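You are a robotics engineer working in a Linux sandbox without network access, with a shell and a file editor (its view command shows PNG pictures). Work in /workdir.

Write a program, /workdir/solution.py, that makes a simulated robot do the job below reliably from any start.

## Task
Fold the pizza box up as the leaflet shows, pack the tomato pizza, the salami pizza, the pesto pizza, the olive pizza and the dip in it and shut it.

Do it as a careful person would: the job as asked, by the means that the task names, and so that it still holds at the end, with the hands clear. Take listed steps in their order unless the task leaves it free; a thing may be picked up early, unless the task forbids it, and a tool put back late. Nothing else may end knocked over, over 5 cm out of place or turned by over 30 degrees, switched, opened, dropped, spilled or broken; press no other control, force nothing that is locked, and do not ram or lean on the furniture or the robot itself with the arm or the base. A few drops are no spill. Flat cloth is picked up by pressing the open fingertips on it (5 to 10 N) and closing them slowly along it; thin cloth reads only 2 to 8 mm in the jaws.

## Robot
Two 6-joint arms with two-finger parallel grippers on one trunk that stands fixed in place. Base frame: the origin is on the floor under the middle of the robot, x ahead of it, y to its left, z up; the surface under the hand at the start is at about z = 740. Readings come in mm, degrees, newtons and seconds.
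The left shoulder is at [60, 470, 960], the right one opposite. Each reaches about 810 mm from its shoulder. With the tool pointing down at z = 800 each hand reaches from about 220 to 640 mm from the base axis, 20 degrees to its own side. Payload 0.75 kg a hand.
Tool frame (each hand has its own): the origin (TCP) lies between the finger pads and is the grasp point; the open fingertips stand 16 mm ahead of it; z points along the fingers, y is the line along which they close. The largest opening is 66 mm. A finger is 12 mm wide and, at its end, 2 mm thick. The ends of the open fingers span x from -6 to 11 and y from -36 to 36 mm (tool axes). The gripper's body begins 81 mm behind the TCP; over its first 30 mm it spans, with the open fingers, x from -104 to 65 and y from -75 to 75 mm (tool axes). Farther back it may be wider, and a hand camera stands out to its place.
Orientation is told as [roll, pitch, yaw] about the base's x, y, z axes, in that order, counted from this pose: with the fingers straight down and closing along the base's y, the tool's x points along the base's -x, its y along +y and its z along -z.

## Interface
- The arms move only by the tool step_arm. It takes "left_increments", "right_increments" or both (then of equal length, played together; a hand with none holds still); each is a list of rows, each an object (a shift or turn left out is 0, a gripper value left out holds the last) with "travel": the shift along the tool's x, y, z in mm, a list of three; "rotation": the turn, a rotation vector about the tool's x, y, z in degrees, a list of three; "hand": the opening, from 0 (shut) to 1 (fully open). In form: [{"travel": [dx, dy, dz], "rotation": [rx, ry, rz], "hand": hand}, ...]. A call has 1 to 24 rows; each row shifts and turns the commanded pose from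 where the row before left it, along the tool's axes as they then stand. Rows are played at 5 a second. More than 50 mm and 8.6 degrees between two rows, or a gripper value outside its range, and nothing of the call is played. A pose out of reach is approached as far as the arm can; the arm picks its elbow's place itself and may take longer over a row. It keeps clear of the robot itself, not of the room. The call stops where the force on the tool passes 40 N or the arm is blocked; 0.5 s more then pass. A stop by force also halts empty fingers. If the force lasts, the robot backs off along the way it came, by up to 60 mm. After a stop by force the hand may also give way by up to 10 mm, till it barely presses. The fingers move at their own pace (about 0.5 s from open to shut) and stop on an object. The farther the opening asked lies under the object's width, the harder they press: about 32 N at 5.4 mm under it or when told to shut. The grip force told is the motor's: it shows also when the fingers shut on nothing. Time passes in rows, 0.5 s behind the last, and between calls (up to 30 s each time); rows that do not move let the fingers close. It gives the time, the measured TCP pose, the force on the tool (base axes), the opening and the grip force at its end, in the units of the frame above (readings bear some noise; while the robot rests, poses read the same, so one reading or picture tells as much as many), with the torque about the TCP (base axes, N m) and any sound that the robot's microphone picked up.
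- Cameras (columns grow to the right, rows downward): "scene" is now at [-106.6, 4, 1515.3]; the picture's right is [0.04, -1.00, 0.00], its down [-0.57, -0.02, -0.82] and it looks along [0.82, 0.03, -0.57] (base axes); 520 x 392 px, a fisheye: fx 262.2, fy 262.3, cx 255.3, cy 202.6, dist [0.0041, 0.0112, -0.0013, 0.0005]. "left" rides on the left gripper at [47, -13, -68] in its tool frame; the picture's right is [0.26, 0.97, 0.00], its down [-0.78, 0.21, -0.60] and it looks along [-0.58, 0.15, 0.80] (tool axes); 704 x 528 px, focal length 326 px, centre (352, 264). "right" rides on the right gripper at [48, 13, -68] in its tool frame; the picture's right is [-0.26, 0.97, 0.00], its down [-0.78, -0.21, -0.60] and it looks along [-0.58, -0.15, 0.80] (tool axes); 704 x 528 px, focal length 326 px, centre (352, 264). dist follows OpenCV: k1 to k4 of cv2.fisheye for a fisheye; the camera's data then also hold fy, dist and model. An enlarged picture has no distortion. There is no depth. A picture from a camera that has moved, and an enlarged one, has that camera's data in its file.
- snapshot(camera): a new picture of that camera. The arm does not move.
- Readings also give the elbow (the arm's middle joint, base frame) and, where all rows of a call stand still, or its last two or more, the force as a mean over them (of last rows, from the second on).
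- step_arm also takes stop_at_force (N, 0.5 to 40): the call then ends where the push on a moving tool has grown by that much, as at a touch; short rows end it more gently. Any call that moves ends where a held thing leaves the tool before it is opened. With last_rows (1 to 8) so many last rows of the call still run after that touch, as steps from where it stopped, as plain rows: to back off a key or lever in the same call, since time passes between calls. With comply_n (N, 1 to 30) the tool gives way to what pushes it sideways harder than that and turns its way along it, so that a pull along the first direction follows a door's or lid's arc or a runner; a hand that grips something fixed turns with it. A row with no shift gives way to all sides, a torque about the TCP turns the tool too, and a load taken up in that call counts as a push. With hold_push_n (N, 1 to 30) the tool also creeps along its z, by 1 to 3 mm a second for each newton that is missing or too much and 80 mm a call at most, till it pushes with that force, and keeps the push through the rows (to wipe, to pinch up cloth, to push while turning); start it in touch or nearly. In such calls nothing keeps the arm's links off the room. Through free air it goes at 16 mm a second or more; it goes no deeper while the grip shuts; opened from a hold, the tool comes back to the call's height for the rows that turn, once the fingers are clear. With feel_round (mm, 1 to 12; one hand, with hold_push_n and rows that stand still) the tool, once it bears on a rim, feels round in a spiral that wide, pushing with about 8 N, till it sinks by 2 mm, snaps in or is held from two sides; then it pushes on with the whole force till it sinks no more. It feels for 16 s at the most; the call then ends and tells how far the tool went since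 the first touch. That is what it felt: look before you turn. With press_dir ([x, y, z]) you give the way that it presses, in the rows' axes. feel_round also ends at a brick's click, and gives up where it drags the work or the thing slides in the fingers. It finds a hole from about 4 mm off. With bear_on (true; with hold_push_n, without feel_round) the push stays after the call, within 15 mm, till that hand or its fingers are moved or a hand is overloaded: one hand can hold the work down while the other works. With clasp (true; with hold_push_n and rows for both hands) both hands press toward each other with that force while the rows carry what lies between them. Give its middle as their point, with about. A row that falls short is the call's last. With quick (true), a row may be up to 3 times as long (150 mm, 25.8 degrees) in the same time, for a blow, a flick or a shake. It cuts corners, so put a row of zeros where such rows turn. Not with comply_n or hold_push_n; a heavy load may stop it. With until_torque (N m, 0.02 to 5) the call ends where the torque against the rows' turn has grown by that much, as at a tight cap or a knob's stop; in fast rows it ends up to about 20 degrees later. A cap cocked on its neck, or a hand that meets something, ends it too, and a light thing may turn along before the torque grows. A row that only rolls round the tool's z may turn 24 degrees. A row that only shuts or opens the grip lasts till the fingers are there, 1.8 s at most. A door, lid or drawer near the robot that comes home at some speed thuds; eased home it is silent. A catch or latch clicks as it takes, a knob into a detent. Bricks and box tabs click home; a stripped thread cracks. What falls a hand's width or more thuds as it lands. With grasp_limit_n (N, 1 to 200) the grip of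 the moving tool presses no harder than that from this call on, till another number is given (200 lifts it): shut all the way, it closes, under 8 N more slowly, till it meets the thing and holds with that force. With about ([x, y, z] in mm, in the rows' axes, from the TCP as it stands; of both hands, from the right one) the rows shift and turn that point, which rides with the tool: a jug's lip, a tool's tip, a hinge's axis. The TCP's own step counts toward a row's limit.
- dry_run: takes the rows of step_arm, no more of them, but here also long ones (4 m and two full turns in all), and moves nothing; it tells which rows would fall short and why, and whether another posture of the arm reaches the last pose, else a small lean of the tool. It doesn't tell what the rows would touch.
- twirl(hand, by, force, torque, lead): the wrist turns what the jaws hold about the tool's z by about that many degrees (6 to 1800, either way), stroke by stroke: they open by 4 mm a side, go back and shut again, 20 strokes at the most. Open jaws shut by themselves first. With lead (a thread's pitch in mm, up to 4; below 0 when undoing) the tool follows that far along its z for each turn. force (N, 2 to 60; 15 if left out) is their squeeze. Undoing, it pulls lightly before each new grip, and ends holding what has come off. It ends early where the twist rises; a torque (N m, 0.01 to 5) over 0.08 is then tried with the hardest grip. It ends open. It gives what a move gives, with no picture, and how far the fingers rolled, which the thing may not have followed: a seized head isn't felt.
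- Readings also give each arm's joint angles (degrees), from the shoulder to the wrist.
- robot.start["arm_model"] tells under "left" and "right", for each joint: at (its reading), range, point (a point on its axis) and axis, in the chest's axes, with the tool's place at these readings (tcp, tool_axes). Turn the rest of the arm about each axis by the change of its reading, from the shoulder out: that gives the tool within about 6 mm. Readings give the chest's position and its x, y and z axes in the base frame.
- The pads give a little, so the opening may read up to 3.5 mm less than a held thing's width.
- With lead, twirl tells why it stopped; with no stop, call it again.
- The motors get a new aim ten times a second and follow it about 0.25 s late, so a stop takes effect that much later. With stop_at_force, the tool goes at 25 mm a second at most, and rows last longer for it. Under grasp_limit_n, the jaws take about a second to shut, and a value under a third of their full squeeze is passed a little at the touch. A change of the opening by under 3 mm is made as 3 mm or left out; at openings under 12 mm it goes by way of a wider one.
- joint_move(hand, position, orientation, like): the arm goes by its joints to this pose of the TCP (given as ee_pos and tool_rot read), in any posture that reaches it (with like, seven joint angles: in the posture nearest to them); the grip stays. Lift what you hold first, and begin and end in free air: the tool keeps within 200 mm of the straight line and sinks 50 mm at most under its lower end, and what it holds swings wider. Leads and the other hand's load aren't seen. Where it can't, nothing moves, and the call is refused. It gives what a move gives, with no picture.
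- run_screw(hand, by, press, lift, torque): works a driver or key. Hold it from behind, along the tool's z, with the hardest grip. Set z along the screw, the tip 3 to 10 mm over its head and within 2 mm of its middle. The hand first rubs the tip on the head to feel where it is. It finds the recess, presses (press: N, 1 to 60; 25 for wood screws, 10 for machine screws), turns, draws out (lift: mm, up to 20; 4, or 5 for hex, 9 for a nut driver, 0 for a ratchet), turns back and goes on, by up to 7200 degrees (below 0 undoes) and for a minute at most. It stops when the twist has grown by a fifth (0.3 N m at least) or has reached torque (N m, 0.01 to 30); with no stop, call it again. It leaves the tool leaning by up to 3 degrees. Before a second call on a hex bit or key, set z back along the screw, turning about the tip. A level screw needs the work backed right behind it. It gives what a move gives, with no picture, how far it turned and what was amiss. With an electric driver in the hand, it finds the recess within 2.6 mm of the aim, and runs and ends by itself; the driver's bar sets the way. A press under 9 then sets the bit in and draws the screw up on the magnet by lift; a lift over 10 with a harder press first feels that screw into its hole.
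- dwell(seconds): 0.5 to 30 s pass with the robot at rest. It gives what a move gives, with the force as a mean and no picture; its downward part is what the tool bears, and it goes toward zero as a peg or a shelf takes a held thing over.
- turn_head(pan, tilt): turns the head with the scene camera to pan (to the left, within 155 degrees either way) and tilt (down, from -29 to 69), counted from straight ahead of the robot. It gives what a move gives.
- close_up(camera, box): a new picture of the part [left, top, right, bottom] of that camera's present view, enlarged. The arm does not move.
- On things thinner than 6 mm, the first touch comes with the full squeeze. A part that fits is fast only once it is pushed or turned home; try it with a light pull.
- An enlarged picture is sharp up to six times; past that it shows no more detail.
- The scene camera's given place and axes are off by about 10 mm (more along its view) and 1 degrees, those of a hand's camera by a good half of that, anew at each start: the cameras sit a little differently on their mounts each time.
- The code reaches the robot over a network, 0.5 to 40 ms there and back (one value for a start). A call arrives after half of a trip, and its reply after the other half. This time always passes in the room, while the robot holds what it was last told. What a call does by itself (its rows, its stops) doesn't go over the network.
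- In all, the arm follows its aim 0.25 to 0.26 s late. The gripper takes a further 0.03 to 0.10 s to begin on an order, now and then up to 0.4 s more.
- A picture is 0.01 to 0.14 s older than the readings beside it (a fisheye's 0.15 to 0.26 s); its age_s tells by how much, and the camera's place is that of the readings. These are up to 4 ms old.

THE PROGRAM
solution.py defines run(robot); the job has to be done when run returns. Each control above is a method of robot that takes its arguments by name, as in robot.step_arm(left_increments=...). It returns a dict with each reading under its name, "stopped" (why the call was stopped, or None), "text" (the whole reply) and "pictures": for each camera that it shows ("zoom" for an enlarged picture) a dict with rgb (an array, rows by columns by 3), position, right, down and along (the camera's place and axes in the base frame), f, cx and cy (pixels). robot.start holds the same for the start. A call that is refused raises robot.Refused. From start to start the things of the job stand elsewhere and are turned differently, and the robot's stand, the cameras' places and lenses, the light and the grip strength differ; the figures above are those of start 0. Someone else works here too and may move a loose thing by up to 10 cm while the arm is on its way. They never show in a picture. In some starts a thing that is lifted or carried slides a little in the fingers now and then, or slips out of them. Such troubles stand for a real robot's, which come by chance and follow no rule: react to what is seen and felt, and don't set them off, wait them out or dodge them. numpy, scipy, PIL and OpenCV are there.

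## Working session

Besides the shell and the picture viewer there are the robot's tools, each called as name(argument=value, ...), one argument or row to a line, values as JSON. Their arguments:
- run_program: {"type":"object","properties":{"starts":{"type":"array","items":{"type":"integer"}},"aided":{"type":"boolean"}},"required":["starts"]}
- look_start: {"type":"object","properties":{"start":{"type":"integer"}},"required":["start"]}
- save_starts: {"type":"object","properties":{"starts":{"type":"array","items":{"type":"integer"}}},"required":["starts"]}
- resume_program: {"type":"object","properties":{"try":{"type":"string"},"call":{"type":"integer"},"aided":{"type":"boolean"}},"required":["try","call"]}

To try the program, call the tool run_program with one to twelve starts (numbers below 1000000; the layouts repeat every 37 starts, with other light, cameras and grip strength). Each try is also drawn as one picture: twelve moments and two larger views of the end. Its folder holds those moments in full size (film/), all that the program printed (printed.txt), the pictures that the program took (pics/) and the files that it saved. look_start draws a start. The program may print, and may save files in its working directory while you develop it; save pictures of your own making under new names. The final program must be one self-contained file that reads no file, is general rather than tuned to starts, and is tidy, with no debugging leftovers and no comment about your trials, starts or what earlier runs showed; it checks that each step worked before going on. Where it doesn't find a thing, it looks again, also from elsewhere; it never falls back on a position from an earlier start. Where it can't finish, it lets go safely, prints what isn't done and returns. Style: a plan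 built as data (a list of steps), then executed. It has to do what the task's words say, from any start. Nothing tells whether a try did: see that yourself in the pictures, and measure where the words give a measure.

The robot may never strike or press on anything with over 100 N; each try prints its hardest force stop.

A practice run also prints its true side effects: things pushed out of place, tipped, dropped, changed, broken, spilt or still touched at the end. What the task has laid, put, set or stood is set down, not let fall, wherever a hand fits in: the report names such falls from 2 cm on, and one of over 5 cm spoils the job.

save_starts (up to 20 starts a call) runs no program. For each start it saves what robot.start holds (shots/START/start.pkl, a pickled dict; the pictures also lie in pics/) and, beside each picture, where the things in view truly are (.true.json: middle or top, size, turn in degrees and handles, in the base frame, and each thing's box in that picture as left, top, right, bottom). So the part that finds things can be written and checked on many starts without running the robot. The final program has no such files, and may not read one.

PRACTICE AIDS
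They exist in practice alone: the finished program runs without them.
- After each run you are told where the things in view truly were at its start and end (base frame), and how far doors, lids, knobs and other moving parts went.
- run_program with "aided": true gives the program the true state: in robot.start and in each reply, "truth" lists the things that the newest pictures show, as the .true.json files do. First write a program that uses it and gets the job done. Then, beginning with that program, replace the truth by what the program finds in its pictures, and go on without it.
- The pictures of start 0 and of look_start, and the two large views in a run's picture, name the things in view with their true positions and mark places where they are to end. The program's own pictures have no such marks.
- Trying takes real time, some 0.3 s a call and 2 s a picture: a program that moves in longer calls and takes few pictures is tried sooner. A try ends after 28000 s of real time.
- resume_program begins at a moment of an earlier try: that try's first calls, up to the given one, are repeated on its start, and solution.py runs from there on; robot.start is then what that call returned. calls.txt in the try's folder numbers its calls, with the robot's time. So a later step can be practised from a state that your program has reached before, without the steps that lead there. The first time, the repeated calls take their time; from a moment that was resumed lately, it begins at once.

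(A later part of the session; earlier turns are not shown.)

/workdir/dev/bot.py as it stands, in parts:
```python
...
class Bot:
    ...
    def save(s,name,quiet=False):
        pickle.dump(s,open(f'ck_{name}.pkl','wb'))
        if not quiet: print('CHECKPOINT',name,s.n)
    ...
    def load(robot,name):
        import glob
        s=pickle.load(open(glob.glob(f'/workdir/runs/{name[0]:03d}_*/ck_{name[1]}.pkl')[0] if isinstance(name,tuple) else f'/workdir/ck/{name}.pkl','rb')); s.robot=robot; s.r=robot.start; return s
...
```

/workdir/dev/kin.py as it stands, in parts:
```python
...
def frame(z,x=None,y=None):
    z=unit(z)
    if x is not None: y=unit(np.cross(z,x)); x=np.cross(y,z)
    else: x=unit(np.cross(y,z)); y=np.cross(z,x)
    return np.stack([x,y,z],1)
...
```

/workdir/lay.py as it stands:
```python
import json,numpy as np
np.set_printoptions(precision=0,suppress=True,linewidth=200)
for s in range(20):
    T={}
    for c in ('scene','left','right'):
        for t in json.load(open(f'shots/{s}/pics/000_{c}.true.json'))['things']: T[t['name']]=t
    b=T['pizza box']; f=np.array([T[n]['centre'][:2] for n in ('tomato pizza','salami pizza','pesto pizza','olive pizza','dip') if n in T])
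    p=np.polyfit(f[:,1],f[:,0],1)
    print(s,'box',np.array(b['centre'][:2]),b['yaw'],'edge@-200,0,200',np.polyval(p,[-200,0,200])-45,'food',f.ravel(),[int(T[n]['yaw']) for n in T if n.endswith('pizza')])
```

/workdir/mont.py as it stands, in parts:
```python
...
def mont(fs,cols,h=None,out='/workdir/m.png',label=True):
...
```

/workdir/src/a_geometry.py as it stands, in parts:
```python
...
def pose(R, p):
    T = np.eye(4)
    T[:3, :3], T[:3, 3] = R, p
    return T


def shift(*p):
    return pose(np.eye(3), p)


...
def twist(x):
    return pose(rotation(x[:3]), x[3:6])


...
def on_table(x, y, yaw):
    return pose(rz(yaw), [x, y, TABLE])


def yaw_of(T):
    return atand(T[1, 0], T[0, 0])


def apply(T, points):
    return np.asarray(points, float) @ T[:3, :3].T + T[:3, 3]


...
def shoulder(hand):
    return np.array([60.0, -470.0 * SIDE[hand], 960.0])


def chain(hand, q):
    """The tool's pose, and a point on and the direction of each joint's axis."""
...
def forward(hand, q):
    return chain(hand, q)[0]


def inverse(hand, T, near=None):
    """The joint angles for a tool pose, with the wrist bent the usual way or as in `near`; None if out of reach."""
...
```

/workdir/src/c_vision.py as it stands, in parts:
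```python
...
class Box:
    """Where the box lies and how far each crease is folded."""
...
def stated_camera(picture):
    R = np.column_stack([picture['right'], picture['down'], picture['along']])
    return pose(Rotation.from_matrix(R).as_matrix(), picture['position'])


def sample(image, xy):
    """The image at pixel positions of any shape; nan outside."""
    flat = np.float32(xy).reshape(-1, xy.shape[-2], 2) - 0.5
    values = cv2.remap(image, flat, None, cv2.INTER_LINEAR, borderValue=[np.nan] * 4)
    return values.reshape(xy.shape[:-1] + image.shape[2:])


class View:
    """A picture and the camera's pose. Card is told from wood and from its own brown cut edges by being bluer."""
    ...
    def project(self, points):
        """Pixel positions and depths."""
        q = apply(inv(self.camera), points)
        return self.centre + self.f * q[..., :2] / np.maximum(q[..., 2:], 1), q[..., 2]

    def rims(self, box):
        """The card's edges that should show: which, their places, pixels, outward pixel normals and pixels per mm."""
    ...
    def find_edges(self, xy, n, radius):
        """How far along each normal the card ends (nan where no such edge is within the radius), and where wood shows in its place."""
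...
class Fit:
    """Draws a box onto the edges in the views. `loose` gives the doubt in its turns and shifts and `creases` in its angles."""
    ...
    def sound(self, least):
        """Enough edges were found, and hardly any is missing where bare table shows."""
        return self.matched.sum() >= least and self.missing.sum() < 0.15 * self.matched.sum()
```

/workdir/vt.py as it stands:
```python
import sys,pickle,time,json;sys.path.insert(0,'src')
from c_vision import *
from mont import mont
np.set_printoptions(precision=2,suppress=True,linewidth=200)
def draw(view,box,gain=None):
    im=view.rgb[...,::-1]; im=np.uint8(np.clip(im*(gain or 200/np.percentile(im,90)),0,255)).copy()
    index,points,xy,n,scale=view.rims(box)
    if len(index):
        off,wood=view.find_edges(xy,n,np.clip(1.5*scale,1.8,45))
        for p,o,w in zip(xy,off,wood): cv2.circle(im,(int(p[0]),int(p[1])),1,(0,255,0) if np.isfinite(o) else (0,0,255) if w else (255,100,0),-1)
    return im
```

```bash
cd /workdir; python3 lay.py; ls start0/pics shots/2 shots/2/pics; cat shots/2/pics/000_scene.true.json | python3 -c "
import json,sys
d=json.load(sys.stdin)
for t in (d if isinstance(d,list) else d.get('things',d)): print(t)
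"; cat mont.py last.sh
```

```text
0 box [ 361. -110.] -4.0 edge@-200,0,200 [542. 556. 571.] food [ 613.  162.  606.   64.  599.  -34.  592. -131.  586. -222.] [-91, -96, -92, -97]
1 box [ 339. -141.] 2.0 edge@-200,0,200 [553. 547. 542.] food [ 591.   44.  594.  -53.  596. -151.  599. -249.  601. -340.] [-86, -91, -87, -92]
2 box [271.   4.] 1.0 edge@-200,0,200 [482. 482. 483.] food [ 528.  186.  528.   88.  527.  -10.  527. -108.  527. -199.] [-87, -92, -88, -93]
3 box [300.  58.] -5.0 edge@-200,0,200 [476. 493. 511.] food [ 552.  160.  544.   63.  535.  -35.  527. -132.  519. -223.] [-92, -97, -93, -98]
4 box [ 317. -108.] 17.0 edge@-200,0,200 [478. 483. 487.] food [ 533.  209.  530.  111.  528.   13.  526.  -85.  524. -176.] [-88, -93, -89, -94]
5 box [ 291. -103.] -3.0 edge@-200,0,200 [509. 514. 519.] food [ 563.  164.  560.   66.  558.  -32.  556. -130.  553. -221.] [-88, -93, -89, -94]
6 box [316. -44.] 19.0 edge@-200,0,200 [485. 503. 521.] food [ 569.  228.  560.  130.  551.   32.  542.  -65.  534. -156.] [-92, -97, -93, -98]
7 box [ 297. -101.] 14.0 edge@-200,0,200 [504. 493. 483.] food [ 524.  266.  530.  168.  535.   70.  540.  -27.  544. -118.] [-84, -89, -85, -90]
8 box [348. -74.] -21.0 edge@-200,0,200 [516. 543. 569.] food [ 605.  129.  592.   32.  579.  -65.  566. -162.  554. -252.] [-95, -100, -96, -101]
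9 box [ 320. -123.] 12.0 edge@-200,0,200 [523. 522. 521.] food [ 567.   25.  567.  -73.  568. -171.  568. -269.  569. -360.] [-87, -92, -88, -93]
10 box [301. -15.] 29.0 edge@-200,0,200 [517. 500. 483.] food [ 522.  266.  531.  169.  539.   71.  547.  -27.  555. -117.] [-82, -87, -83, -88]
11 box [289.  62.] -27.0 edge@-200,0,200 [515. 507. 499.] food [ 563. -284.  559. -186.  555.  -88.  552.   10.  548.  101.] [95, 90, 94, 89]
12 box [314. -48.] 16.0 edge@-200,0,200 [512. 529. 545.] food [ 555. -228.  563. -131.  571.  -33.  579.   65.  586.  155.] [88, 83, 87, 82]
13 box [ 386. -163.] -9.0 edge@-200,0,200 [542. 542. 543.] food [ 588.  207.  587.  109.  587.   11.  587.  -87.  587. -178.] [-87, -92, -88, -93]
14 box [337.  64.] 6.0 edge@-200,0,200 [547. 560. 573.] food [ 620.  228.  614.  131.  607.   33.  601.  -65.  595. -156.] [-91, -96, -92, -97]
15 box [290.   2.] 19.0 edge@-200,0,200 [519. 494. 470.] food [ 511.  230.  523.  132.  535.   35.  547.  -62.  558. -152.] [-80, -85, -81, -86]
16 box [290. -12.] 28.0 edge@-200,0,200 [475. 486. 497.] food [ 542.  204.  537.  106.  532.    8.  526.  -90.  521. -181.] [-90, -95, -91, -96]
17 box [311. -78.] -11.0 edge@-200,0,200 [499. 496. 494.] food [ 540.   71.  542.  -27.  543. -125.  544. -223.  545. -314.] [-86, -91, -87, -92]
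18 box [ 325. -169.] 18.0 edge@-200,0,200 [491. 476. 462.] food [ 518.   46.  525.  -52.  532. -150.  539. -247.  546. -338.] [-83, -88, -84, -89]
19 box [ 331. -119.] 13.0 edge@-200,0,200 [508. 498. 488.] food [ 536.  141.  541.   43.  546.  -55.  550. -153.  555. -244.] [-84, -89, -85, -90]
shots/2:
pics
start.pkl

shots/2/pics:
000_left.json
000_left.png
000_left.true.json
000_right.json
000_right.png
000_right.true.json
000_scene.json
000_scene.png
000_scene.true.json

start0/pics:
000_left.json
000_left.png
000_right.json
000_right.png
000_scene.json
000_scene.png
{'name': 'pizza box', 'centre': [271.0, 4.0, 741.0], 'size': [173.0, 183.0, 3.0], 'yaw': 1.0, 'tilt': 0, 'foot_top_z': [740.0, 743.0], 'box': [186, 231, 248, 280]}
{'name': 'tomato pizza', 'centre': [528.0, 186.0, 759.0], 'size': [64.0, 52.0, 19.0], 'yaw': -87.0, 'tilt': 0, 'foot_top_z': [750.0, 769.0], 'box': [151, 195, 168, 211]}
{'name': 'pizza box inside', 'top': [271.0, 5.0, 743.0], 'size': [146.0, 146.0], 'yaw': 1.0}
{'name': 'salami pizza', 'centre': [528.0, 88.0, 759.0], 'size': [64.0, 52.0, 19.0], 'yaw': -92.0, 'tilt': 0, 'foot_top_z': [750.0, 769.0], 'box': [176, 191, 194, 206]}
{'name': 'pesto pizza', 'centre': [527.0, -10.0, 759.0], 'size': [64.0, 52.0, 19.0], 'yaw': -88.0, 'tilt': 0, 'foot_top_z': [750.0, 769.0], 'box': [201, 187, 220, 203]}
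{'name': 'olive pizza', 'centre': [527.0, -108.0, 759.0], 'size': [64.0, 52.0, 19.0], 'yaw': -93.0, 'tilt': 0, 'foot_top_z': [750.0, 769.0], 'box': [227, 185, 246, 199]}
{'name': 'dip', 'centre': [527.0, -199.0, 763.0], 'size': [46.0, 46.0, 27.0], 'yaw': -90.0, 'tilt': 0, 'foot_top_z': [750.0, 777.0], 'box': [255, 180, 267, 192]}
{'name': 'pizza box wall top', 'centre': [273.0, -141.0, 741.0], 'moves': 'turns', 'axis': [-1.0, -0.02, 0.0], 'pivot': [273.0, -138.0, 741.0], 'now': -0.0, 'shut_open': [90.0, 0.0], 'box': [254, 229, 265, 267]}
{'name': 'pizza box front wall', 'centre': [273.0, -113.0, 741.0], 'moves': 'turns', 'axis': [-1.0, -0.02, 0.0], 'pivot': [272.0, -88.0, 741.0], 'now': -0.0, 'shut_open': [90.0, 0.0], 'box': [239, 229, 264, 269]}
{'name': 'pizza box right front ear', 'centre': [384.0, -112.0, 741.0], 'handles': [[380.0, -135.0, 741.0]], 'moves': 'turns', 'axis': [-1.0, -0.02, 0.0], 'pivot': [384.0, -82.0, 741.0], 'now': -0.0, 'shut_open': [90.0, 0.0], 'box': [236, 219, 255, 232]}
{'name': 'pizza box inner wall', 'centre': [274.0, -169.0, 741.0], 'handles': [[274.0, -186.0, 741.0]], 'moves': 'turns', 'axis': [-1.0, -0.02, 0.0], 'pivot': [273.0, -145.0, 741.0], 'now': 0.0, 'shut_open': [90.0, 0.0], 'box': [257, 228, 282, 265]}
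{'name': 'pizza box right side', 'centre': [382.0, 6.0, 741.0], 'moves': 'turns', 'axis': [0.02, -1.0, 0.0], 'pivot': [357.0, 5.0, 741.0], 'now': 0.0, 'shut_open': [90.0, 0.0], 'box': [184, 220, 238, 242]}
{'name': 'pizza box back wall', 'centre': [268.0, 120.0, 741.0], 'moves': 'turns', 'axis': [1.0, 0.02, 0.0], 'pivot': [269.0, 95.0, 741.0], 'now': -0.0, 'shut_open': [90.0, 0.0], 'box': [171, 241, 190, 281]}
{'name': 'pizza box right back ear', 'centre': [380.0, 122.0, 741.0], 'handles': [[375.0, 143.0, 741.0]], 'moves': 'turns', 'axis': [1.0, 0.02, 0.0], 'pivot': [381.0, 94.0, 741.0], 'now': 0.0, 'shut_open': [90.0, 0.0], 'box': [169, 230, 186, 243]}
{'name': 'pizza box right lid wing', 'centre': [368.0, 237.0, 741.0], 'handles': [[382.0, 249.0, 741.0]], 'moves': 'turns', 'axis': [0.02, -1.0, 0.0], 'pivot': [348.0, 233.0, 741.0], 'now': 0.0, 'shut_open': [90.0, 0.0], 'box': [125, 235, 169, 254]}
{'name': 'pizza box lid', 'centre': [266.0, 232.0, 741.0], 'moves': 'turns', 'axis': [1.0, 0.02, 0.0], 'pivot': [268.0, 145.0, 741.0], 'now': 0.0, 'shut_open': [90.0, 0.0], 'box': [119, 242, 174, 292]}
import cv2,numpy as np,glob,sys
def mont(fs,cols,h=None,out='/workdir/m.png',label=True):
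    ims=[]
    for f in fs:
        im=cv2.imread(f) if isinstance(f,str) else f
        if h: im=cv2.resize(im,(int(im.shape[1]*h/im.shape[0]),h),interpolation=cv2.INTER_AREA)
        if label and isinstance(f,str): cv2.putText(im,f.split('/')[-1][:-4],(4,14),0,0.5,(0,255,255),1)
        ims.append(im)
    H=max(i.shape[0] for i in ims);W=max(i.shape[1] for i in ims)
    rows=-(-len(ims)//cols); M=np.zeros((rows*H,cols*W,3),np.uint8)
    for k,i in enumerate(ims): M[k//cols*H:k//cols*H+i.shape[0],k%cols*W:k%cols*W+i.shape[1]]=i
    cv2.imwrite(out,M)
if __name__=='__main__':
    cols=int(sys.argv[1]);h=int(sys.argv[2]); mont(sys.argv[3:],cols,h)
#!/bin/bash
# last.sh N cols h : montage of last N pictures of the newest run
d=$(ls -d /workdir/runs/* | sort | tail -1)
python3 /workdir/mont.py ${2:-3} ${3:-400} $(ls $d/pics/*.png | tail -n ${1:-6})
```

View /workdir/start0/pics/000_scene.png

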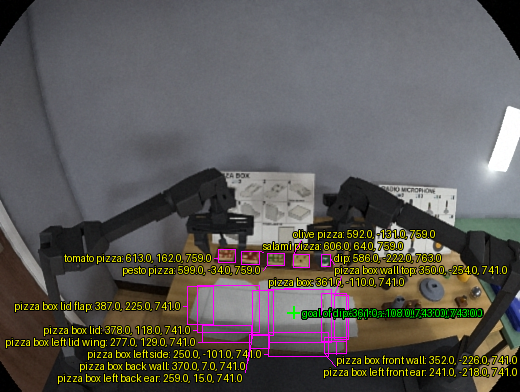

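```bash
cd /workdir; cat > t6.py <<'EOF'
from vt import *
ALL=pickle.load(open('all5.pkl','rb'))
def tool_read(r,h): return pose(Rotation.from_euler('xyz',r[h+'_tool_rot'],degrees=True).as_matrix()@DOWN,r[h+'_ee_pos'])
def log(T): return np.r_[np.degrees(cv2.Rodrigues(T[:3,:3])[0][:,0]),T[:3,3]]
def root(info,noise): return np.linalg.cholesky(inv(inv(info+1e-4*np.eye(6))+noise)).T
def adj(T):
    R,p=T[:3,:3],T[:3,3]; A=np.zeros((6,6)); A[:3,:3]=A[3:,3:]=R; A[3:,:3]=np.radians(np.cross(p,R.T).T); return A
def basis(h,q):
    T,P,A=chain(h,q); g=np.array([0,0,-0.0098]); out=np.zeros(6)
    for v,n in ((1.9*(P[2]-P[1]),2),(1.3*(P[3]-P[2]),3),(100*T[:3,2]-15*T[:3,0],6)): out[:n]+=A[:n]@np.cross(v,g)
    return out
def prepare(s):
    b,rec,t,zp=ALL[s]; d=pickle.load(open(f'runs/069_start{s}/data.pkl','rb')); senses=[l[3] for l in d['log'] if l[1]=='travel']; senses=senses[:12]+senses[13:25]
    out=[]
    for (h,r,p,f),sn in zip(rec,senses):
        T=tool_read(r,h); out.append(dict(h=h,T=T,q=inverse(h,T),mount=inv(T)@stated_camera(p),p=p,f=f,seen=inv(stated_camera(p))@f.box.frame,ok=f.sound(60),sense=sn))
    return b,out,t
def camera(o,x,shared=None):
    y=x[3:21] if o['h']=='left' else x[21:39]; q=o['q']+y[:6]
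    if shared is not None: q=q+shared[:6]*basis(o['h'],o['q'])+shared[6:12]*o['sense']+shared[12:18]*np.tanh(basis(o['h'],o['q'])*5)
    S=shift(*shoulder(o['h']))
    return S@twist(y[12:18])@inv(S)@forward(o['h'],q)@o['mount']@twist(y[6:12])
PRIOR=np.array(([2]*6+[.5]*3+[4]*3+[.3]*3+[2]*3)*2)
def resid(x,obs,shared=None,raw=False):
    B=on_table(*x[:3]); r=[]
    for o in obs:
        if not o['ok']: continue
        e=log(inv(o['seen'])@inv(camera(o,x,shared))@B)
        if 'W' not in o:
            A=adj(inv(o['seen'])@inv(o['mount'])); o['W']=root(o['f'].information,A@np.diag([.15,.15,.15,.4,.4,.4])**2@A.T)
        r.append(adj(o['mount']@o['seen'])@e if raw else o['W']@e)
    return np.array(r) if raw else np.r_[np.ravel(r),x[3:]/PRIOR]
def solve(b,obs,shared=None,x0=None):
    x=np.r_[b.frame[:2,3],yaw_of(b.frame),np.zeros(36)] if x0 is None else x0
    if x0 is None: x=least_squares(resid,x,args=(obs,shared),loss='soft_l1',f_scale=3,max_nfev=15).x
    return least_squares(resid,x,args=(obs,shared),loss='cauchy',f_scale=2,max_nfev=15).x
if __name__=='__main__':
    OUT={}
    for s in ALL:
        t0=time.time(); b,obs,t=prepare(s); x=solve(b,obs); print(s,time.time()-t0,x[:3],t['centre'],t['yaw']); print(x[3:21]); print(x[21:])
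        print(np.linalg.norm(resid(x,obs)[:-36].reshape(-1,6),axis=1))
        B=Box(on_table(*x[:3]))
        for o in obs:
            C=camera(o,x); v=View(o['p'],C); f=Fit([v],B,[1,1,1,4,4,4],radii=(5,3,2,1.5,1.5)); o.pop('W',0); o.update(f=f,seen=inv(C)@f.box.frame,ok=f.sound(60))
        x=solve(b,obs,x0=x); print(s,time.time()-t0,x[:3],t['centre'],t['yaw']); print(x[3:21]); print(x[21:])
        print(np.linalg.norm(resid(x,obs)[:-36].reshape(-1,6),axis=1)); R=resid(x,obs,raw=True); print('raw',np.median(abs(R),axis=0)*1.48)
        OUT[s]=(b,obs,t,x)
    pickle.dump(OUT,open('all6.pkl','wb'))
EOF
python3 t6.py
```

```text
2 1.8014230728149414 [272.65   4.4    1.14] [271.0, 4.0, 741.0] 1.0
[  0.21  -0.43  -0.33  -0.73   0.11  -0.59   0.57   0.16   0.15   1.07   3.33 -10.21  -0.02   0.4   -0.    -0.02   0.08  -2.49]
[-0.17  0.29 -0.24  0.77 -0.54 -2.24  0.05 -0.14 -0.26  1.86  1.02  1.62  0.04 -0.25 -0.    0.02 -0.08 -1.92]
[ 2.99  1.43  2.71  2.08  1.76  1.12 14.7   2.31  1.51  3.26  1.6   1.22  2.84  1.59  2.46  3.88  1.44  1.6   0.84  2.11  1.7   1.33  1.21  1.51]
2 2.487657308578491 [272.63   4.34   1.15] [271.0, 4.0, 741.0] 1.0
[  0.22  -0.39  -0.34  -0.76   0.11  -0.55   0.57   0.17   0.15   0.93   3.35 -10.34  -0.02   0.43  -0.01  -0.02   0.08  -2.25]
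[-0.17  0.26 -0.22  0.78 -0.53 -2.22  0.01 -0.15 -0.28  1.92  0.87  1.51  0.03 -0.28 -0.    0.02 -0.08 -2.28]
[3.01 1.16 2.56 2.01 1.56 1.31 2.6  2.1  1.44 3.05 1.78 1.18 2.44 1.54 2.26 0.85 1.29 1.51 0.92 1.9  1.96 1.32 1.21 1.42]
raw [0.11 0.13 0.2  0.51 0.45 0.61]
9 1.4395630359649658 [ 325.41 -119.08   12.84] [320.0, -123.0, 741.0] 12.0
[-0.14 -0.46  0.22 -1.49  0.06  0.14 -0.16 -0.05 -0.09  3.97  1.05  8.37  0.08  0.17  0.    0.02  0.19 -0.47]
[ 0.27  0.08 -0.04  1.07 -2.09  5.46  0.93 -0.24 -0.   -0.09 -0.31  4.14  0.05 -0.22  0.01 -0.02 -0.19 -2.  ]
[ 0.68  0.8   1.27 22.52  1.08  0.88  1.12  3.3   1.91  3.92  4.    1.4   0.96  0.82  0.84 62.48  3.2   1.07  0.66  0.82]
9 2.356590986251831 [ 324.95 -118.66   12.86] [320.0, -123.0, 741.0] 12.0
[-0.11 -0.4   0.23 -1.52  0.06  0.24 -0.2  -0.01 -0.07  4.03  1.22  7.06  0.15  0.12  0.    0.03 -0.02 -0.96]
[ 0.28  0.04 -0.03  1.1  -2.08  5.51  0.92 -0.26 -0.03 -0.13 -0.33  4.41  0.02 -0.17  0.01 -0.03  0.02 -1.84]
[1.09 1.01 0.72 1.22 0.98 1.39 1.12 1.34 0.62 1.07 1.86 1.28 0.86 0.83 0.77 1.5  0.82 1.07 0.75 1.33 0.73 1.09 0.67 0.91]
raw [0.12 0.1  0.08 0.59 0.39 0.25]
10 1.6466155052185059 [303.62 -12.67  29.25] [301.0, -15.0, 741.0] 29.0
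[ 0.23 -0.1  -0.09 -2.16  0.83  1.58  0.27 -0.01 -0.15  2.08 -1.83 -0.13  0.22  0.02 -0.01  0.02 -1.09 -0.82]
[ 0.57 -0.05 -0.21 -0.68 -1.35  0.91  0.75 -0.15  0.03 -4.38 -1.55 -0.44  0.03  0.08  0.01 -0.02  1.09 -2.04]
[ 0.15  0.78  0.92  1.12 14.52  1.    0.76  1.34  0.47  2.23  0.53  1.5   0.81  1.04  0.58  1.35  1.14  0.49  0.65  0.92  1.25 27.32 80.23]
10 2.4820597171783447 [303.49 -12.39  29.28] [301.0, -15.0, 741.0] 29.0
[ 0.23 -0.13 -0.04 -2.15  0.82  1.61  0.26 -0.01 -0.16  2.08 -1.76 -0.59  0.28 -0.03 -0.01  0.02 -1.34 -0.98]
[ 0.6  -0.1  -0.19 -0.67 -1.38  0.96  0.75 -0.19 -0.01 -4.08 -1.74 -0.15 -0.03  0.09  0.01 -0.02  1.34 -1.54]
[0.25 0.55 0.64 1.06 0.99 1.03 0.84 0.54 0.92 0.33 0.47 0.34 1.35 0.56 1.11 0.69 1.03 1.09 0.59 0.64 0.57 1.32 1.31 0.9 ]
raw [0.11 0.08 0.07 0.37 0.4  0.28]
11 1.6043734550476074 [287.41  60.23 -27.08] [289.0, 62.0, 741.0] -27.0
[-0.12 -0.03 -0.37  1.18  0.32  0.52  0.36  0.53  0.34 -1.51  8.12  5.86 -0.06  0.18  0.    0.03 -0.11 -1.14]
[ 0.34 -0.14  0.5  -1.44  0.33 -3.82 -0.17  0.51  0.14  0.25 -0.41  4.46 -0.11 -0.16  0.01 -0.03  0.11 -1.24]
[ 1.26  1.9   0.53  0.61  0.61  0.79  1.15  0.69  1.94  0.7   0.85  1.46  1.75  1.42  1.27  2.07  0.97  0.65  1.14 42.54  0.48]
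11 2.5508406162261963 [287.96  60.22 -27.03] [289.0, 62.0, 741.0] -27.0
[-0.19  0.04 -0.4   1.17  0.31  0.51  0.35  0.56  0.35 -1.65  8.05  5.82 -0.09  0.17  0.    0.03 -0.32 -1.06]
[ 0.3  -0.02  0.42 -1.46  0.31 -3.88 -0.14  0.55  0.17 -0.1  -0.32  4.3  -0.12 -0.2   0.01 -0.03  0.32 -0.64]
[1.18 1.81 0.7  0.41 0.72 0.86 1.06 0.71 1.75 0.56 0.8  0.75 0.86 0.84 0.73 0.49 0.94 0.64 1.82 0.92 0.59 0.85 0.85 0.71]
raw [0.1  0.05 0.08 0.34 0.35 0.4 ]
```

```bash
cd /workdir; cat > t7.py <<'EOF'
from t6 import *
OUT=pickle.load(open('all6.pkl','rb'))
def allres(z): 
    return np.concatenate([resid(z[18+39*i:57+39*i],o[1],z[:18]) for i,o in enumerate(OUT.values())]+[z[:18]/0.5])
z=np.concatenate([np.zeros(18)]+[o[3] for o in OUT.values()])
print((allres(z)**2).sum())
R=least_squares(allres,z,loss='soft_l1',f_scale=2,max_nfev=8); z=R.x; print((R.fun**2).sum()); np.set_printoptions(precision=3)
sd=np.sqrt(np.diag(inv(R.jac.T@R.jac)))
print(z[:18].reshape(3,6)); print(sd[:18].reshape(3,6)); np.set_printoptions(precision=2)
for i,(s,o) in enumerate(OUT.items()):
    x=z[18+39*i:57+39*i]; print(s,x[:3],o[2]['centre'],o[2]['yaw']); print(x[3:21]); print(x[21:]); print('raw',np.median(abs(resid(x,o[1],z[:18],True)),axis=0)*1.48)
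print(sd[18:57])
# fingertips
ims=[]
for s,(b,obs,t,x) in OUT.items():
    for h,y in (('left',x[3:21]),('right',x[21:])):
        O=[o for o in obs if o['h']==h]; im=np.percentile([o['p']['rgb'] for o in O],85,axis=0); im=np.uint8(np.clip(im*220/np.percentile(im,90),0,255))[...,::-1]
        big=cv2.resize(im,None,fx=3,fy=3,interpolation=cv2.INTER_CUBIC); p=O[0]['p']
        for M,col in ((O[0]['mount']@twist(y[6:12]),(0,255,0)),(O[0]['mount'],(0,0,255))):
            v=View(p,M)
            for sg in (1,-1):
                P=np.array([[-2.5,33*sg,16.5],[7.5,33*sg,16.5],[7.5,34.5*sg,16.5]]); xy=v.project(P)[0]*3
                cv2.polylines(big,[np.int32(xy)],False,col,1)
        xy=View(p,O[0]['mount']).project(np.array([[2.5,-33,16.5],[2.5,33,16.5]]))[0]*3
        ims+= [big[int(b)-110:int(b)+110,int(a)-110:int(a)+110] for a,b in xy]
        print(s,h,p['f'],p['cx'],p['cy'],O[0]['mount'][:3,3])
mont(ims,4,220)
EOF
python3 t7.py; python3 -c "
import pickle
for s in (2,9,10,11):
    d=pickle.load(open(f'/workdir/shots/{s}/start.pkl','rb')); print({k:v for k,v in d.items() if 'chest' in k})
print(d['arm_model']['left'])"
```

```text
217.77822029437698
179.49455421793027
[[ 0.     0.002  0.023  0.061  0.087 -0.002]
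 [-0.01  -0.013 -0.025 -0.042 -0.022 -0.04 ]
 [-0.    -0.001 -0.029  0.039  0.015  0.027]]
[[0.5   0.01  0.034 0.168 0.147 0.489]
 [0.01  0.013 0.014 0.016 0.016 0.023]
 [0.5   0.411 0.41  0.073 0.063 0.127]]
2 [272.4    4.42   1.13] [271.0, 4.0, 741.0] 1.0
[  0.22  -0.3   -0.34  -0.76   0.09  -0.58   0.57   0.17   0.16   0.99   3.21 -10.13  -0.12   0.37  -0.    -0.02   0.15  -1.76]
[-0.16  0.29 -0.19  0.79 -0.57 -2.17  0.01 -0.14 -0.28  1.97  0.64  2.    0.13 -0.29 -0.    0.02 -0.15 -1.73]
raw [0.11 0.08 0.15 0.51 0.19 0.57]
9 [ 324.89 -118.56   12.85] [320.0, -123.0, 741.0] 12.0
[-0.13 -0.32  0.25 -1.53  0.03  0.21 -0.19 -0.01 -0.08  4.05  1.02  7.34  0.01  0.07  0.    0.03  0.03 -0.59]
[ 0.28  0.2  -0.03  1.12 -2.16  5.42  0.94 -0.3   0.04 -0.03 -0.56  4.87  0.14 -0.25  0.01 -0.02 -0.03 -0.73]
raw [0.09 0.09 0.07 0.44 0.3  0.42]
10 [303.38 -12.33  29.28] [301.0, -15.0, 741.0] 29.0
[ 0.23 -0.06 -0.04 -2.15  0.8   1.59  0.25 -0.   -0.15  2.01 -1.99 -0.25  0.18 -0.06 -0.01  0.02 -1.31 -0.53]
[ 0.6   0.04 -0.18 -0.68 -1.45  0.97  0.76 -0.19  0.   -4.01 -2.01  0.24  0.13  0.05  0.01 -0.02  1.31 -0.62]
raw [0.14 0.09 0.08 0.29 0.43 0.35]
11 [287.66  60.25 -27.06] [289.0, 62.0, 741.0] -27.0
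[-0.17  0.14 -0.42  1.17  0.3   0.51  0.35  0.53  0.36 -1.58  7.91  6.02 -0.16  0.08  0.    0.03 -0.22 -0.55]
[ 0.33 -0.01  0.48 -1.46  0.25 -3.82 -0.15  0.55  0.16  0.   -0.58  4.82 -0.01 -0.22  0.01 -0.03  0.22 -0.16]
raw [0.06 0.08 0.07 0.4  0.26 0.41]
[1.5  1.6  0.18 0.35 0.45 0.43 0.05 0.09 0.5  0.07 0.3  0.4  0.58 0.47 0.48 0.1  0.13 0.3  1.99 1.47 0.9  0.35 0.48 0.43 0.05 0.08 0.52 0.08 0.31 0.41 0.5  0.36 0.42 0.14 0.14 0.3  1.99 1.47 0.88]
2 left 325.9 352.0 264.0 [ 47.85 -12.61 -68.41]
2 right 325.9 352.0 264.0 [ 46.96  13.25 -68.67]
9 left 325.9 352.0 264.0 [ 47.58 -11.93 -68.38]
9 right 325.9 352.0 264.0 [ 46.73  12.34 -68.54]
10 left 325.9 352.0 264.0 [ 47.8  -12.34 -68.35]
10 right 325.9 352.0 264.0 [ 47.05  12.9  -68.75]
11 left 325.9 352.0 264.0 [ 48.87 -12.91 -67.45]
11 right 325.9 352.0 264.0 [ 47.1   12.34 -68.53]
{'chest position': [0.0, -0.0, 960.1], 'chest axes': [[1.0, -0.0004, 0.0], [0.0004, 1.0, 0.0], [0.0, 0.0, 1.0]]}
{'chest position': [0.0, -0.2, 960.0], 'chest axes': [[1.0, 0.0, 0.0], [0.0, 1.0, 0.0], [0.0, 0.0, 1.0]]}
{'chest position': [-0.1, 0.1, 960.0], 'chest axes': [[1.0, -0.0004, 0.0], [0.0004, 1.0, 0.0], [0.0, 0.0, 1.0]]}
{'chest position': [0.1, -0.1, 959.9], 'chest axes': [[1.0, -0.0004, 0.0], [0.0004, 1.0, 0.0], [0.0, 0.0, 1.0]]}
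{'at': [53.29, 23.51, 0.0, 69.72, 0.01, 87.52, 53.15], 'range': [[-175.0, 175.0], [-104.0, 70.0], [0.0, 0.0], [2.0, 178.0], [-175.0, 175.0], [-105.0, 126.0], [-175.0, 175.0]], 'point': [[60.0, 470.0, -48.0], [60.0, 470.0, 0.0], [60.0, 470.0, 0.0], [164.2, 330.3, 251.3], [283.6, 170.2, 240.1], [343.2, 90.2, 234.4], [342.4, 91.3, 129.7]], 'axis': [[0.0, 0.0, -1.0], [0.8016, 0.5978, 0.0], [0.0, 0.0, 0.0], [0.8016, 0.5978, 0.0], [-0.5969, 0.8004, 0.0564], [0.8016, 0.5978, -0.0002], [0.008, -0.0104, 0.9999]], 'slides': [False, False, False, False, False, False, False], 'tcp': [341.7, 92.3, 34.7], 'tool_axes': [[-1.0, 0.0016, 0.0072], [0.0016, 0.9999, 0.0104], [-0.0072, 0.0104, -0.9999]]}
```

View /workdir/m.png

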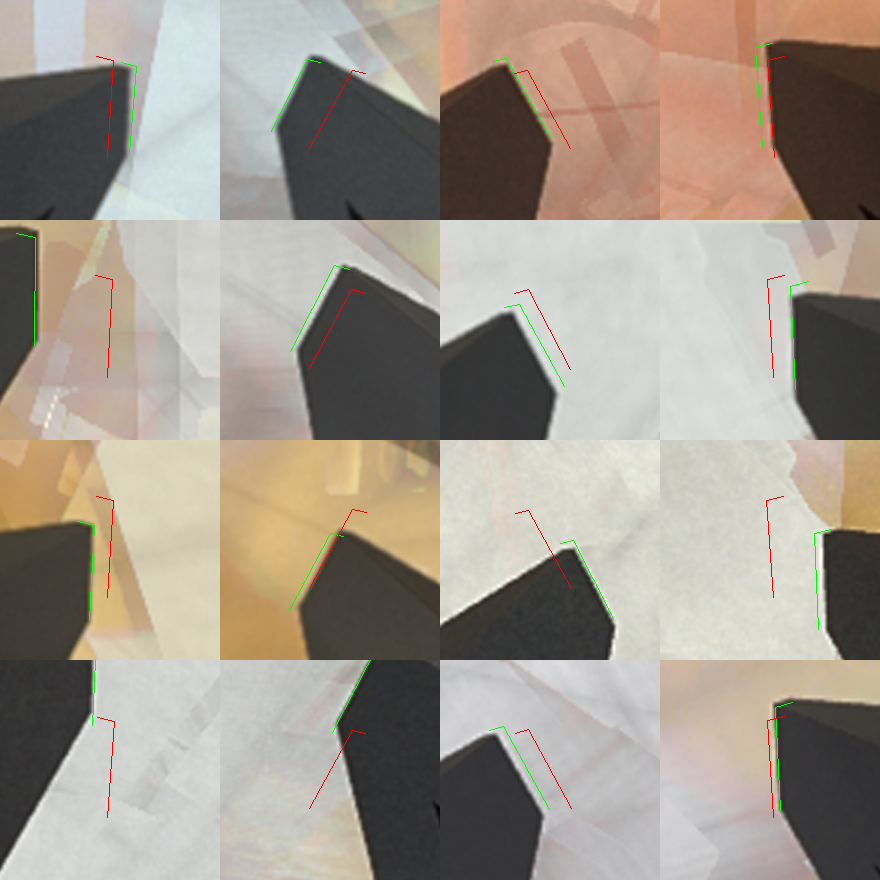

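```bash
cd /workdir; cat > t8.py <<'EOF'
from t6 import *
OUT=pickle.load(open('all6.pkl','rb'))
k=4; U,V=np.meshgrid(np.arange(-145,145,1/k),np.arange(-210,365,1/k),indexing='ij'); P=np.dstack([U,V,np.full(U.shape,3.)])
acc=np.zeros(U.shape); W=np.zeros(U.shape); res=[[] for _ in EDGE_POINTS]
for s,(b,obs,t,x) in OUT.items():
    for o in obs:
        if not o['ok']: continue
        C=camera(o,x); v=View(o['p'],C); B=o['f'].box; B=Box(C@o['seen'])
        xy,d=v.project(apply(B.frame,P)); im=sample(v.rgb,xy); warm=np.log((im[...,0]+8)/(im[...,2]+8)); 
        inside=(abs(U)<70)&(abs(V-60)<230); bl=im[...,2]/np.nanpercentile(im[...,2][inside],75); br=im[...,0]/np.nanpercentile(im[...,0][inside],75)
        w=np.nan_to_num((br>0.45)*(d>30)/d**4*np.isfinite(bl)); acc+=np.nan_to_num(bl)*w; W+=w
        index,points,xy,n,scale=v.rims(B); off,wood=v.find_edges(xy,n,np.clip(3*scale,2,45))
        for i,a,sc in zip(index,off,scale):
            if np.isfinite(a) and sc>1.2: res[i].append(a/sc)
im=np.uint8(np.clip(acc/(W+1e-30)*220,0,255)); im=cv2.cvtColor(im,cv2.COLOR_GRAY2BGR); np.save('mosaic.npy',im)
for p in EDGE_POINTS: cv2.circle(im,(int((p[1]+210)*k),int((p[0]+145)*k)),1,(0,0,255),-1)
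cv2.imwrite('m.png',cv2.resize(im,None,fx=0.65,fy=0.65,interpolation=cv2.INTER_AREA))
for name in PANELS:
    I=np.flatnonzero(OWNED[name])
    print(name,' '.join(f"({EDGE_POINTS[i,0]:.0f},{EDGE_POINTS[i,1]:.0f}){np.median(res[i]):+.1f}" for i in I[::3] if len(res[i])>3))
EOF
python3 t8.py
```

```text
floor 
front wall (88,-95)-0.6 (88,-107)+0.0 (88,-119)+0.0 (88,-131)+0.0 (-88,-95)-0.5 (-88,-107)+0.1 (-88,-119)+0.1 (-88,-131)+0.1
wall top 
inner wall (84,-151)-0.7 (84,-163)-0.7 (83,-174)-0.8 (83,-186)-1.0 (79,-196)+0.0 (69,-196)+0.0 (54,-200)-0.5 (42,-200)-0.4 (27,-196)+0.1 (15,-196)+0.1 (4,-196)+0.1 (-8,-196)+0.1 (-19,-196)+0.1 (-35,-200)-0.4 (-46,-200)-0.4 (-57,-200)-0.4 (-72,-196)+0.1 (-82,-193)-0.7 (-83,-182)-0.6 (-83,-170)-0.7 (-84,-159)-0.6
back wall (86,94)+0.4 (86,106)+0.5 (86,118)+0.5 (86,130)+0.5 (-86,94)+0.4 (-86,106)+0.5 (-86,118)+0.5 (-86,130)+0.5
lid 
flap (76,318)+0.3 (73,330)+0.2 (69,342)+0.2 (66,353)+0.2 (54,356)+0.2 (42,356)+0.1 (30,356)+0.1 (18,356)+0.1 (6,356)+0.1 (-6,356)+0.1 (-18,356)+0.0 (-30,356)+0.0 (-42,356)+0.1 (-54,356)+0.0 (-73,330)+0.2 (-76,318)+0.2
far side (136,-85)-0.0 (136,-73)-0.0 (136,-61)+0.0 (136,-50)+0.0 (136,-38)+0.0 (136,-26)-0.0 (136,-14)+0.0 (136,-2)-0.0 (136,10)-0.0 (136,22)+0.0 (136,34)-0.0 (136,46)-0.0 (136,58)-0.0 (136,69)-0.1 (136,81)-0.1
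far front ear (90,-91)+0.1 (90,-104)+0.0 (90,-116)+0.0 (90,-128)+0.0 (90,-141)-0.1 (97,-148)+0.1 (109,-148)+0.1 (121,-148)+0.0 (129,-138)+0.1 (134,-126)+0.2 (134,-114)+0.2 (134,-103)+0.2 (134,-91)+0.1
far back ear (90,91)+0.3 (90,103)+0.4 (90,115)+0.3 (90,127)+0.3 (90,139)+0.3 (97,146)+0.2 (109,146)+0.1 (121,146)+0.1 (129,136)+0.0 (134,124)+0.1 (134,112)+0.1 (134,99)+0.0
far wing (85,151)+2.6 (95,157)+2.5 (106,167)+1.8 (113,177)+1.4 (120,189)+0.5 (124,202)-0.0 (124,214)-0.0 (124,226)-0.1 (124,238)-0.0 (124,250)-0.1 (124,262)-0.1 (124,274)-0.1 (124,286)-0.1 (117,295)-0.3 (107,299)-0.2 (96,303)+0.0 (85,307)+0.1
near side (-136,-85)-0.1 (-136,-73)+0.0 (-136,-61)+0.0 (-136,-50)+0.0 (-136,-38)-0.0 (-136,-26)-0.1 (-136,-14)+0.1 (-136,-2)-0.0 (-136,10)+0.0 (-136,22)-0.0 (-136,34)+0.0 (-136,46)-0.1 (-136,58)-0.1 (-136,69)-0.2 (-136,81)-0.2
near front ear (-90,-91)+0.2 (-90,-104)-0.0 (-90,-116)-0.1 (-90,-128)-0.1 (-90,-141)-0.2 (-97,-148)+0.1 (-109,-148)+0.0 (-121,-148)+0.3 (-129,-138)+0.3 (-134,-126)+0.2 (-134,-114)+0.2 (-134,-103)+0.2 (-134,-91)+0.0
near back ear (-90,91)+0.2 (-90,103)+0.3 (-90,115)+0.1 (-90,127)+0.2 (-90,139)+0.1 (-97,146)+0.1 (-109,146)+0.0 (-121,146)+0.0 (-129,136)-0.0 (-134,124)+0.0 (-134,112)+0.1 (-134,99)+0.0
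near wing (-85,151)+2.4 (-95,157)+2.3 (-106,167)+1.8 (-113,177)+1.4 (-120,189)+0.5 (-124,202)-0.0 (-124,214)-0.1 (-117,295)-0.4 (-107,299)-0.2 (-96,303)-0.0 (-85,307)-0.0
```

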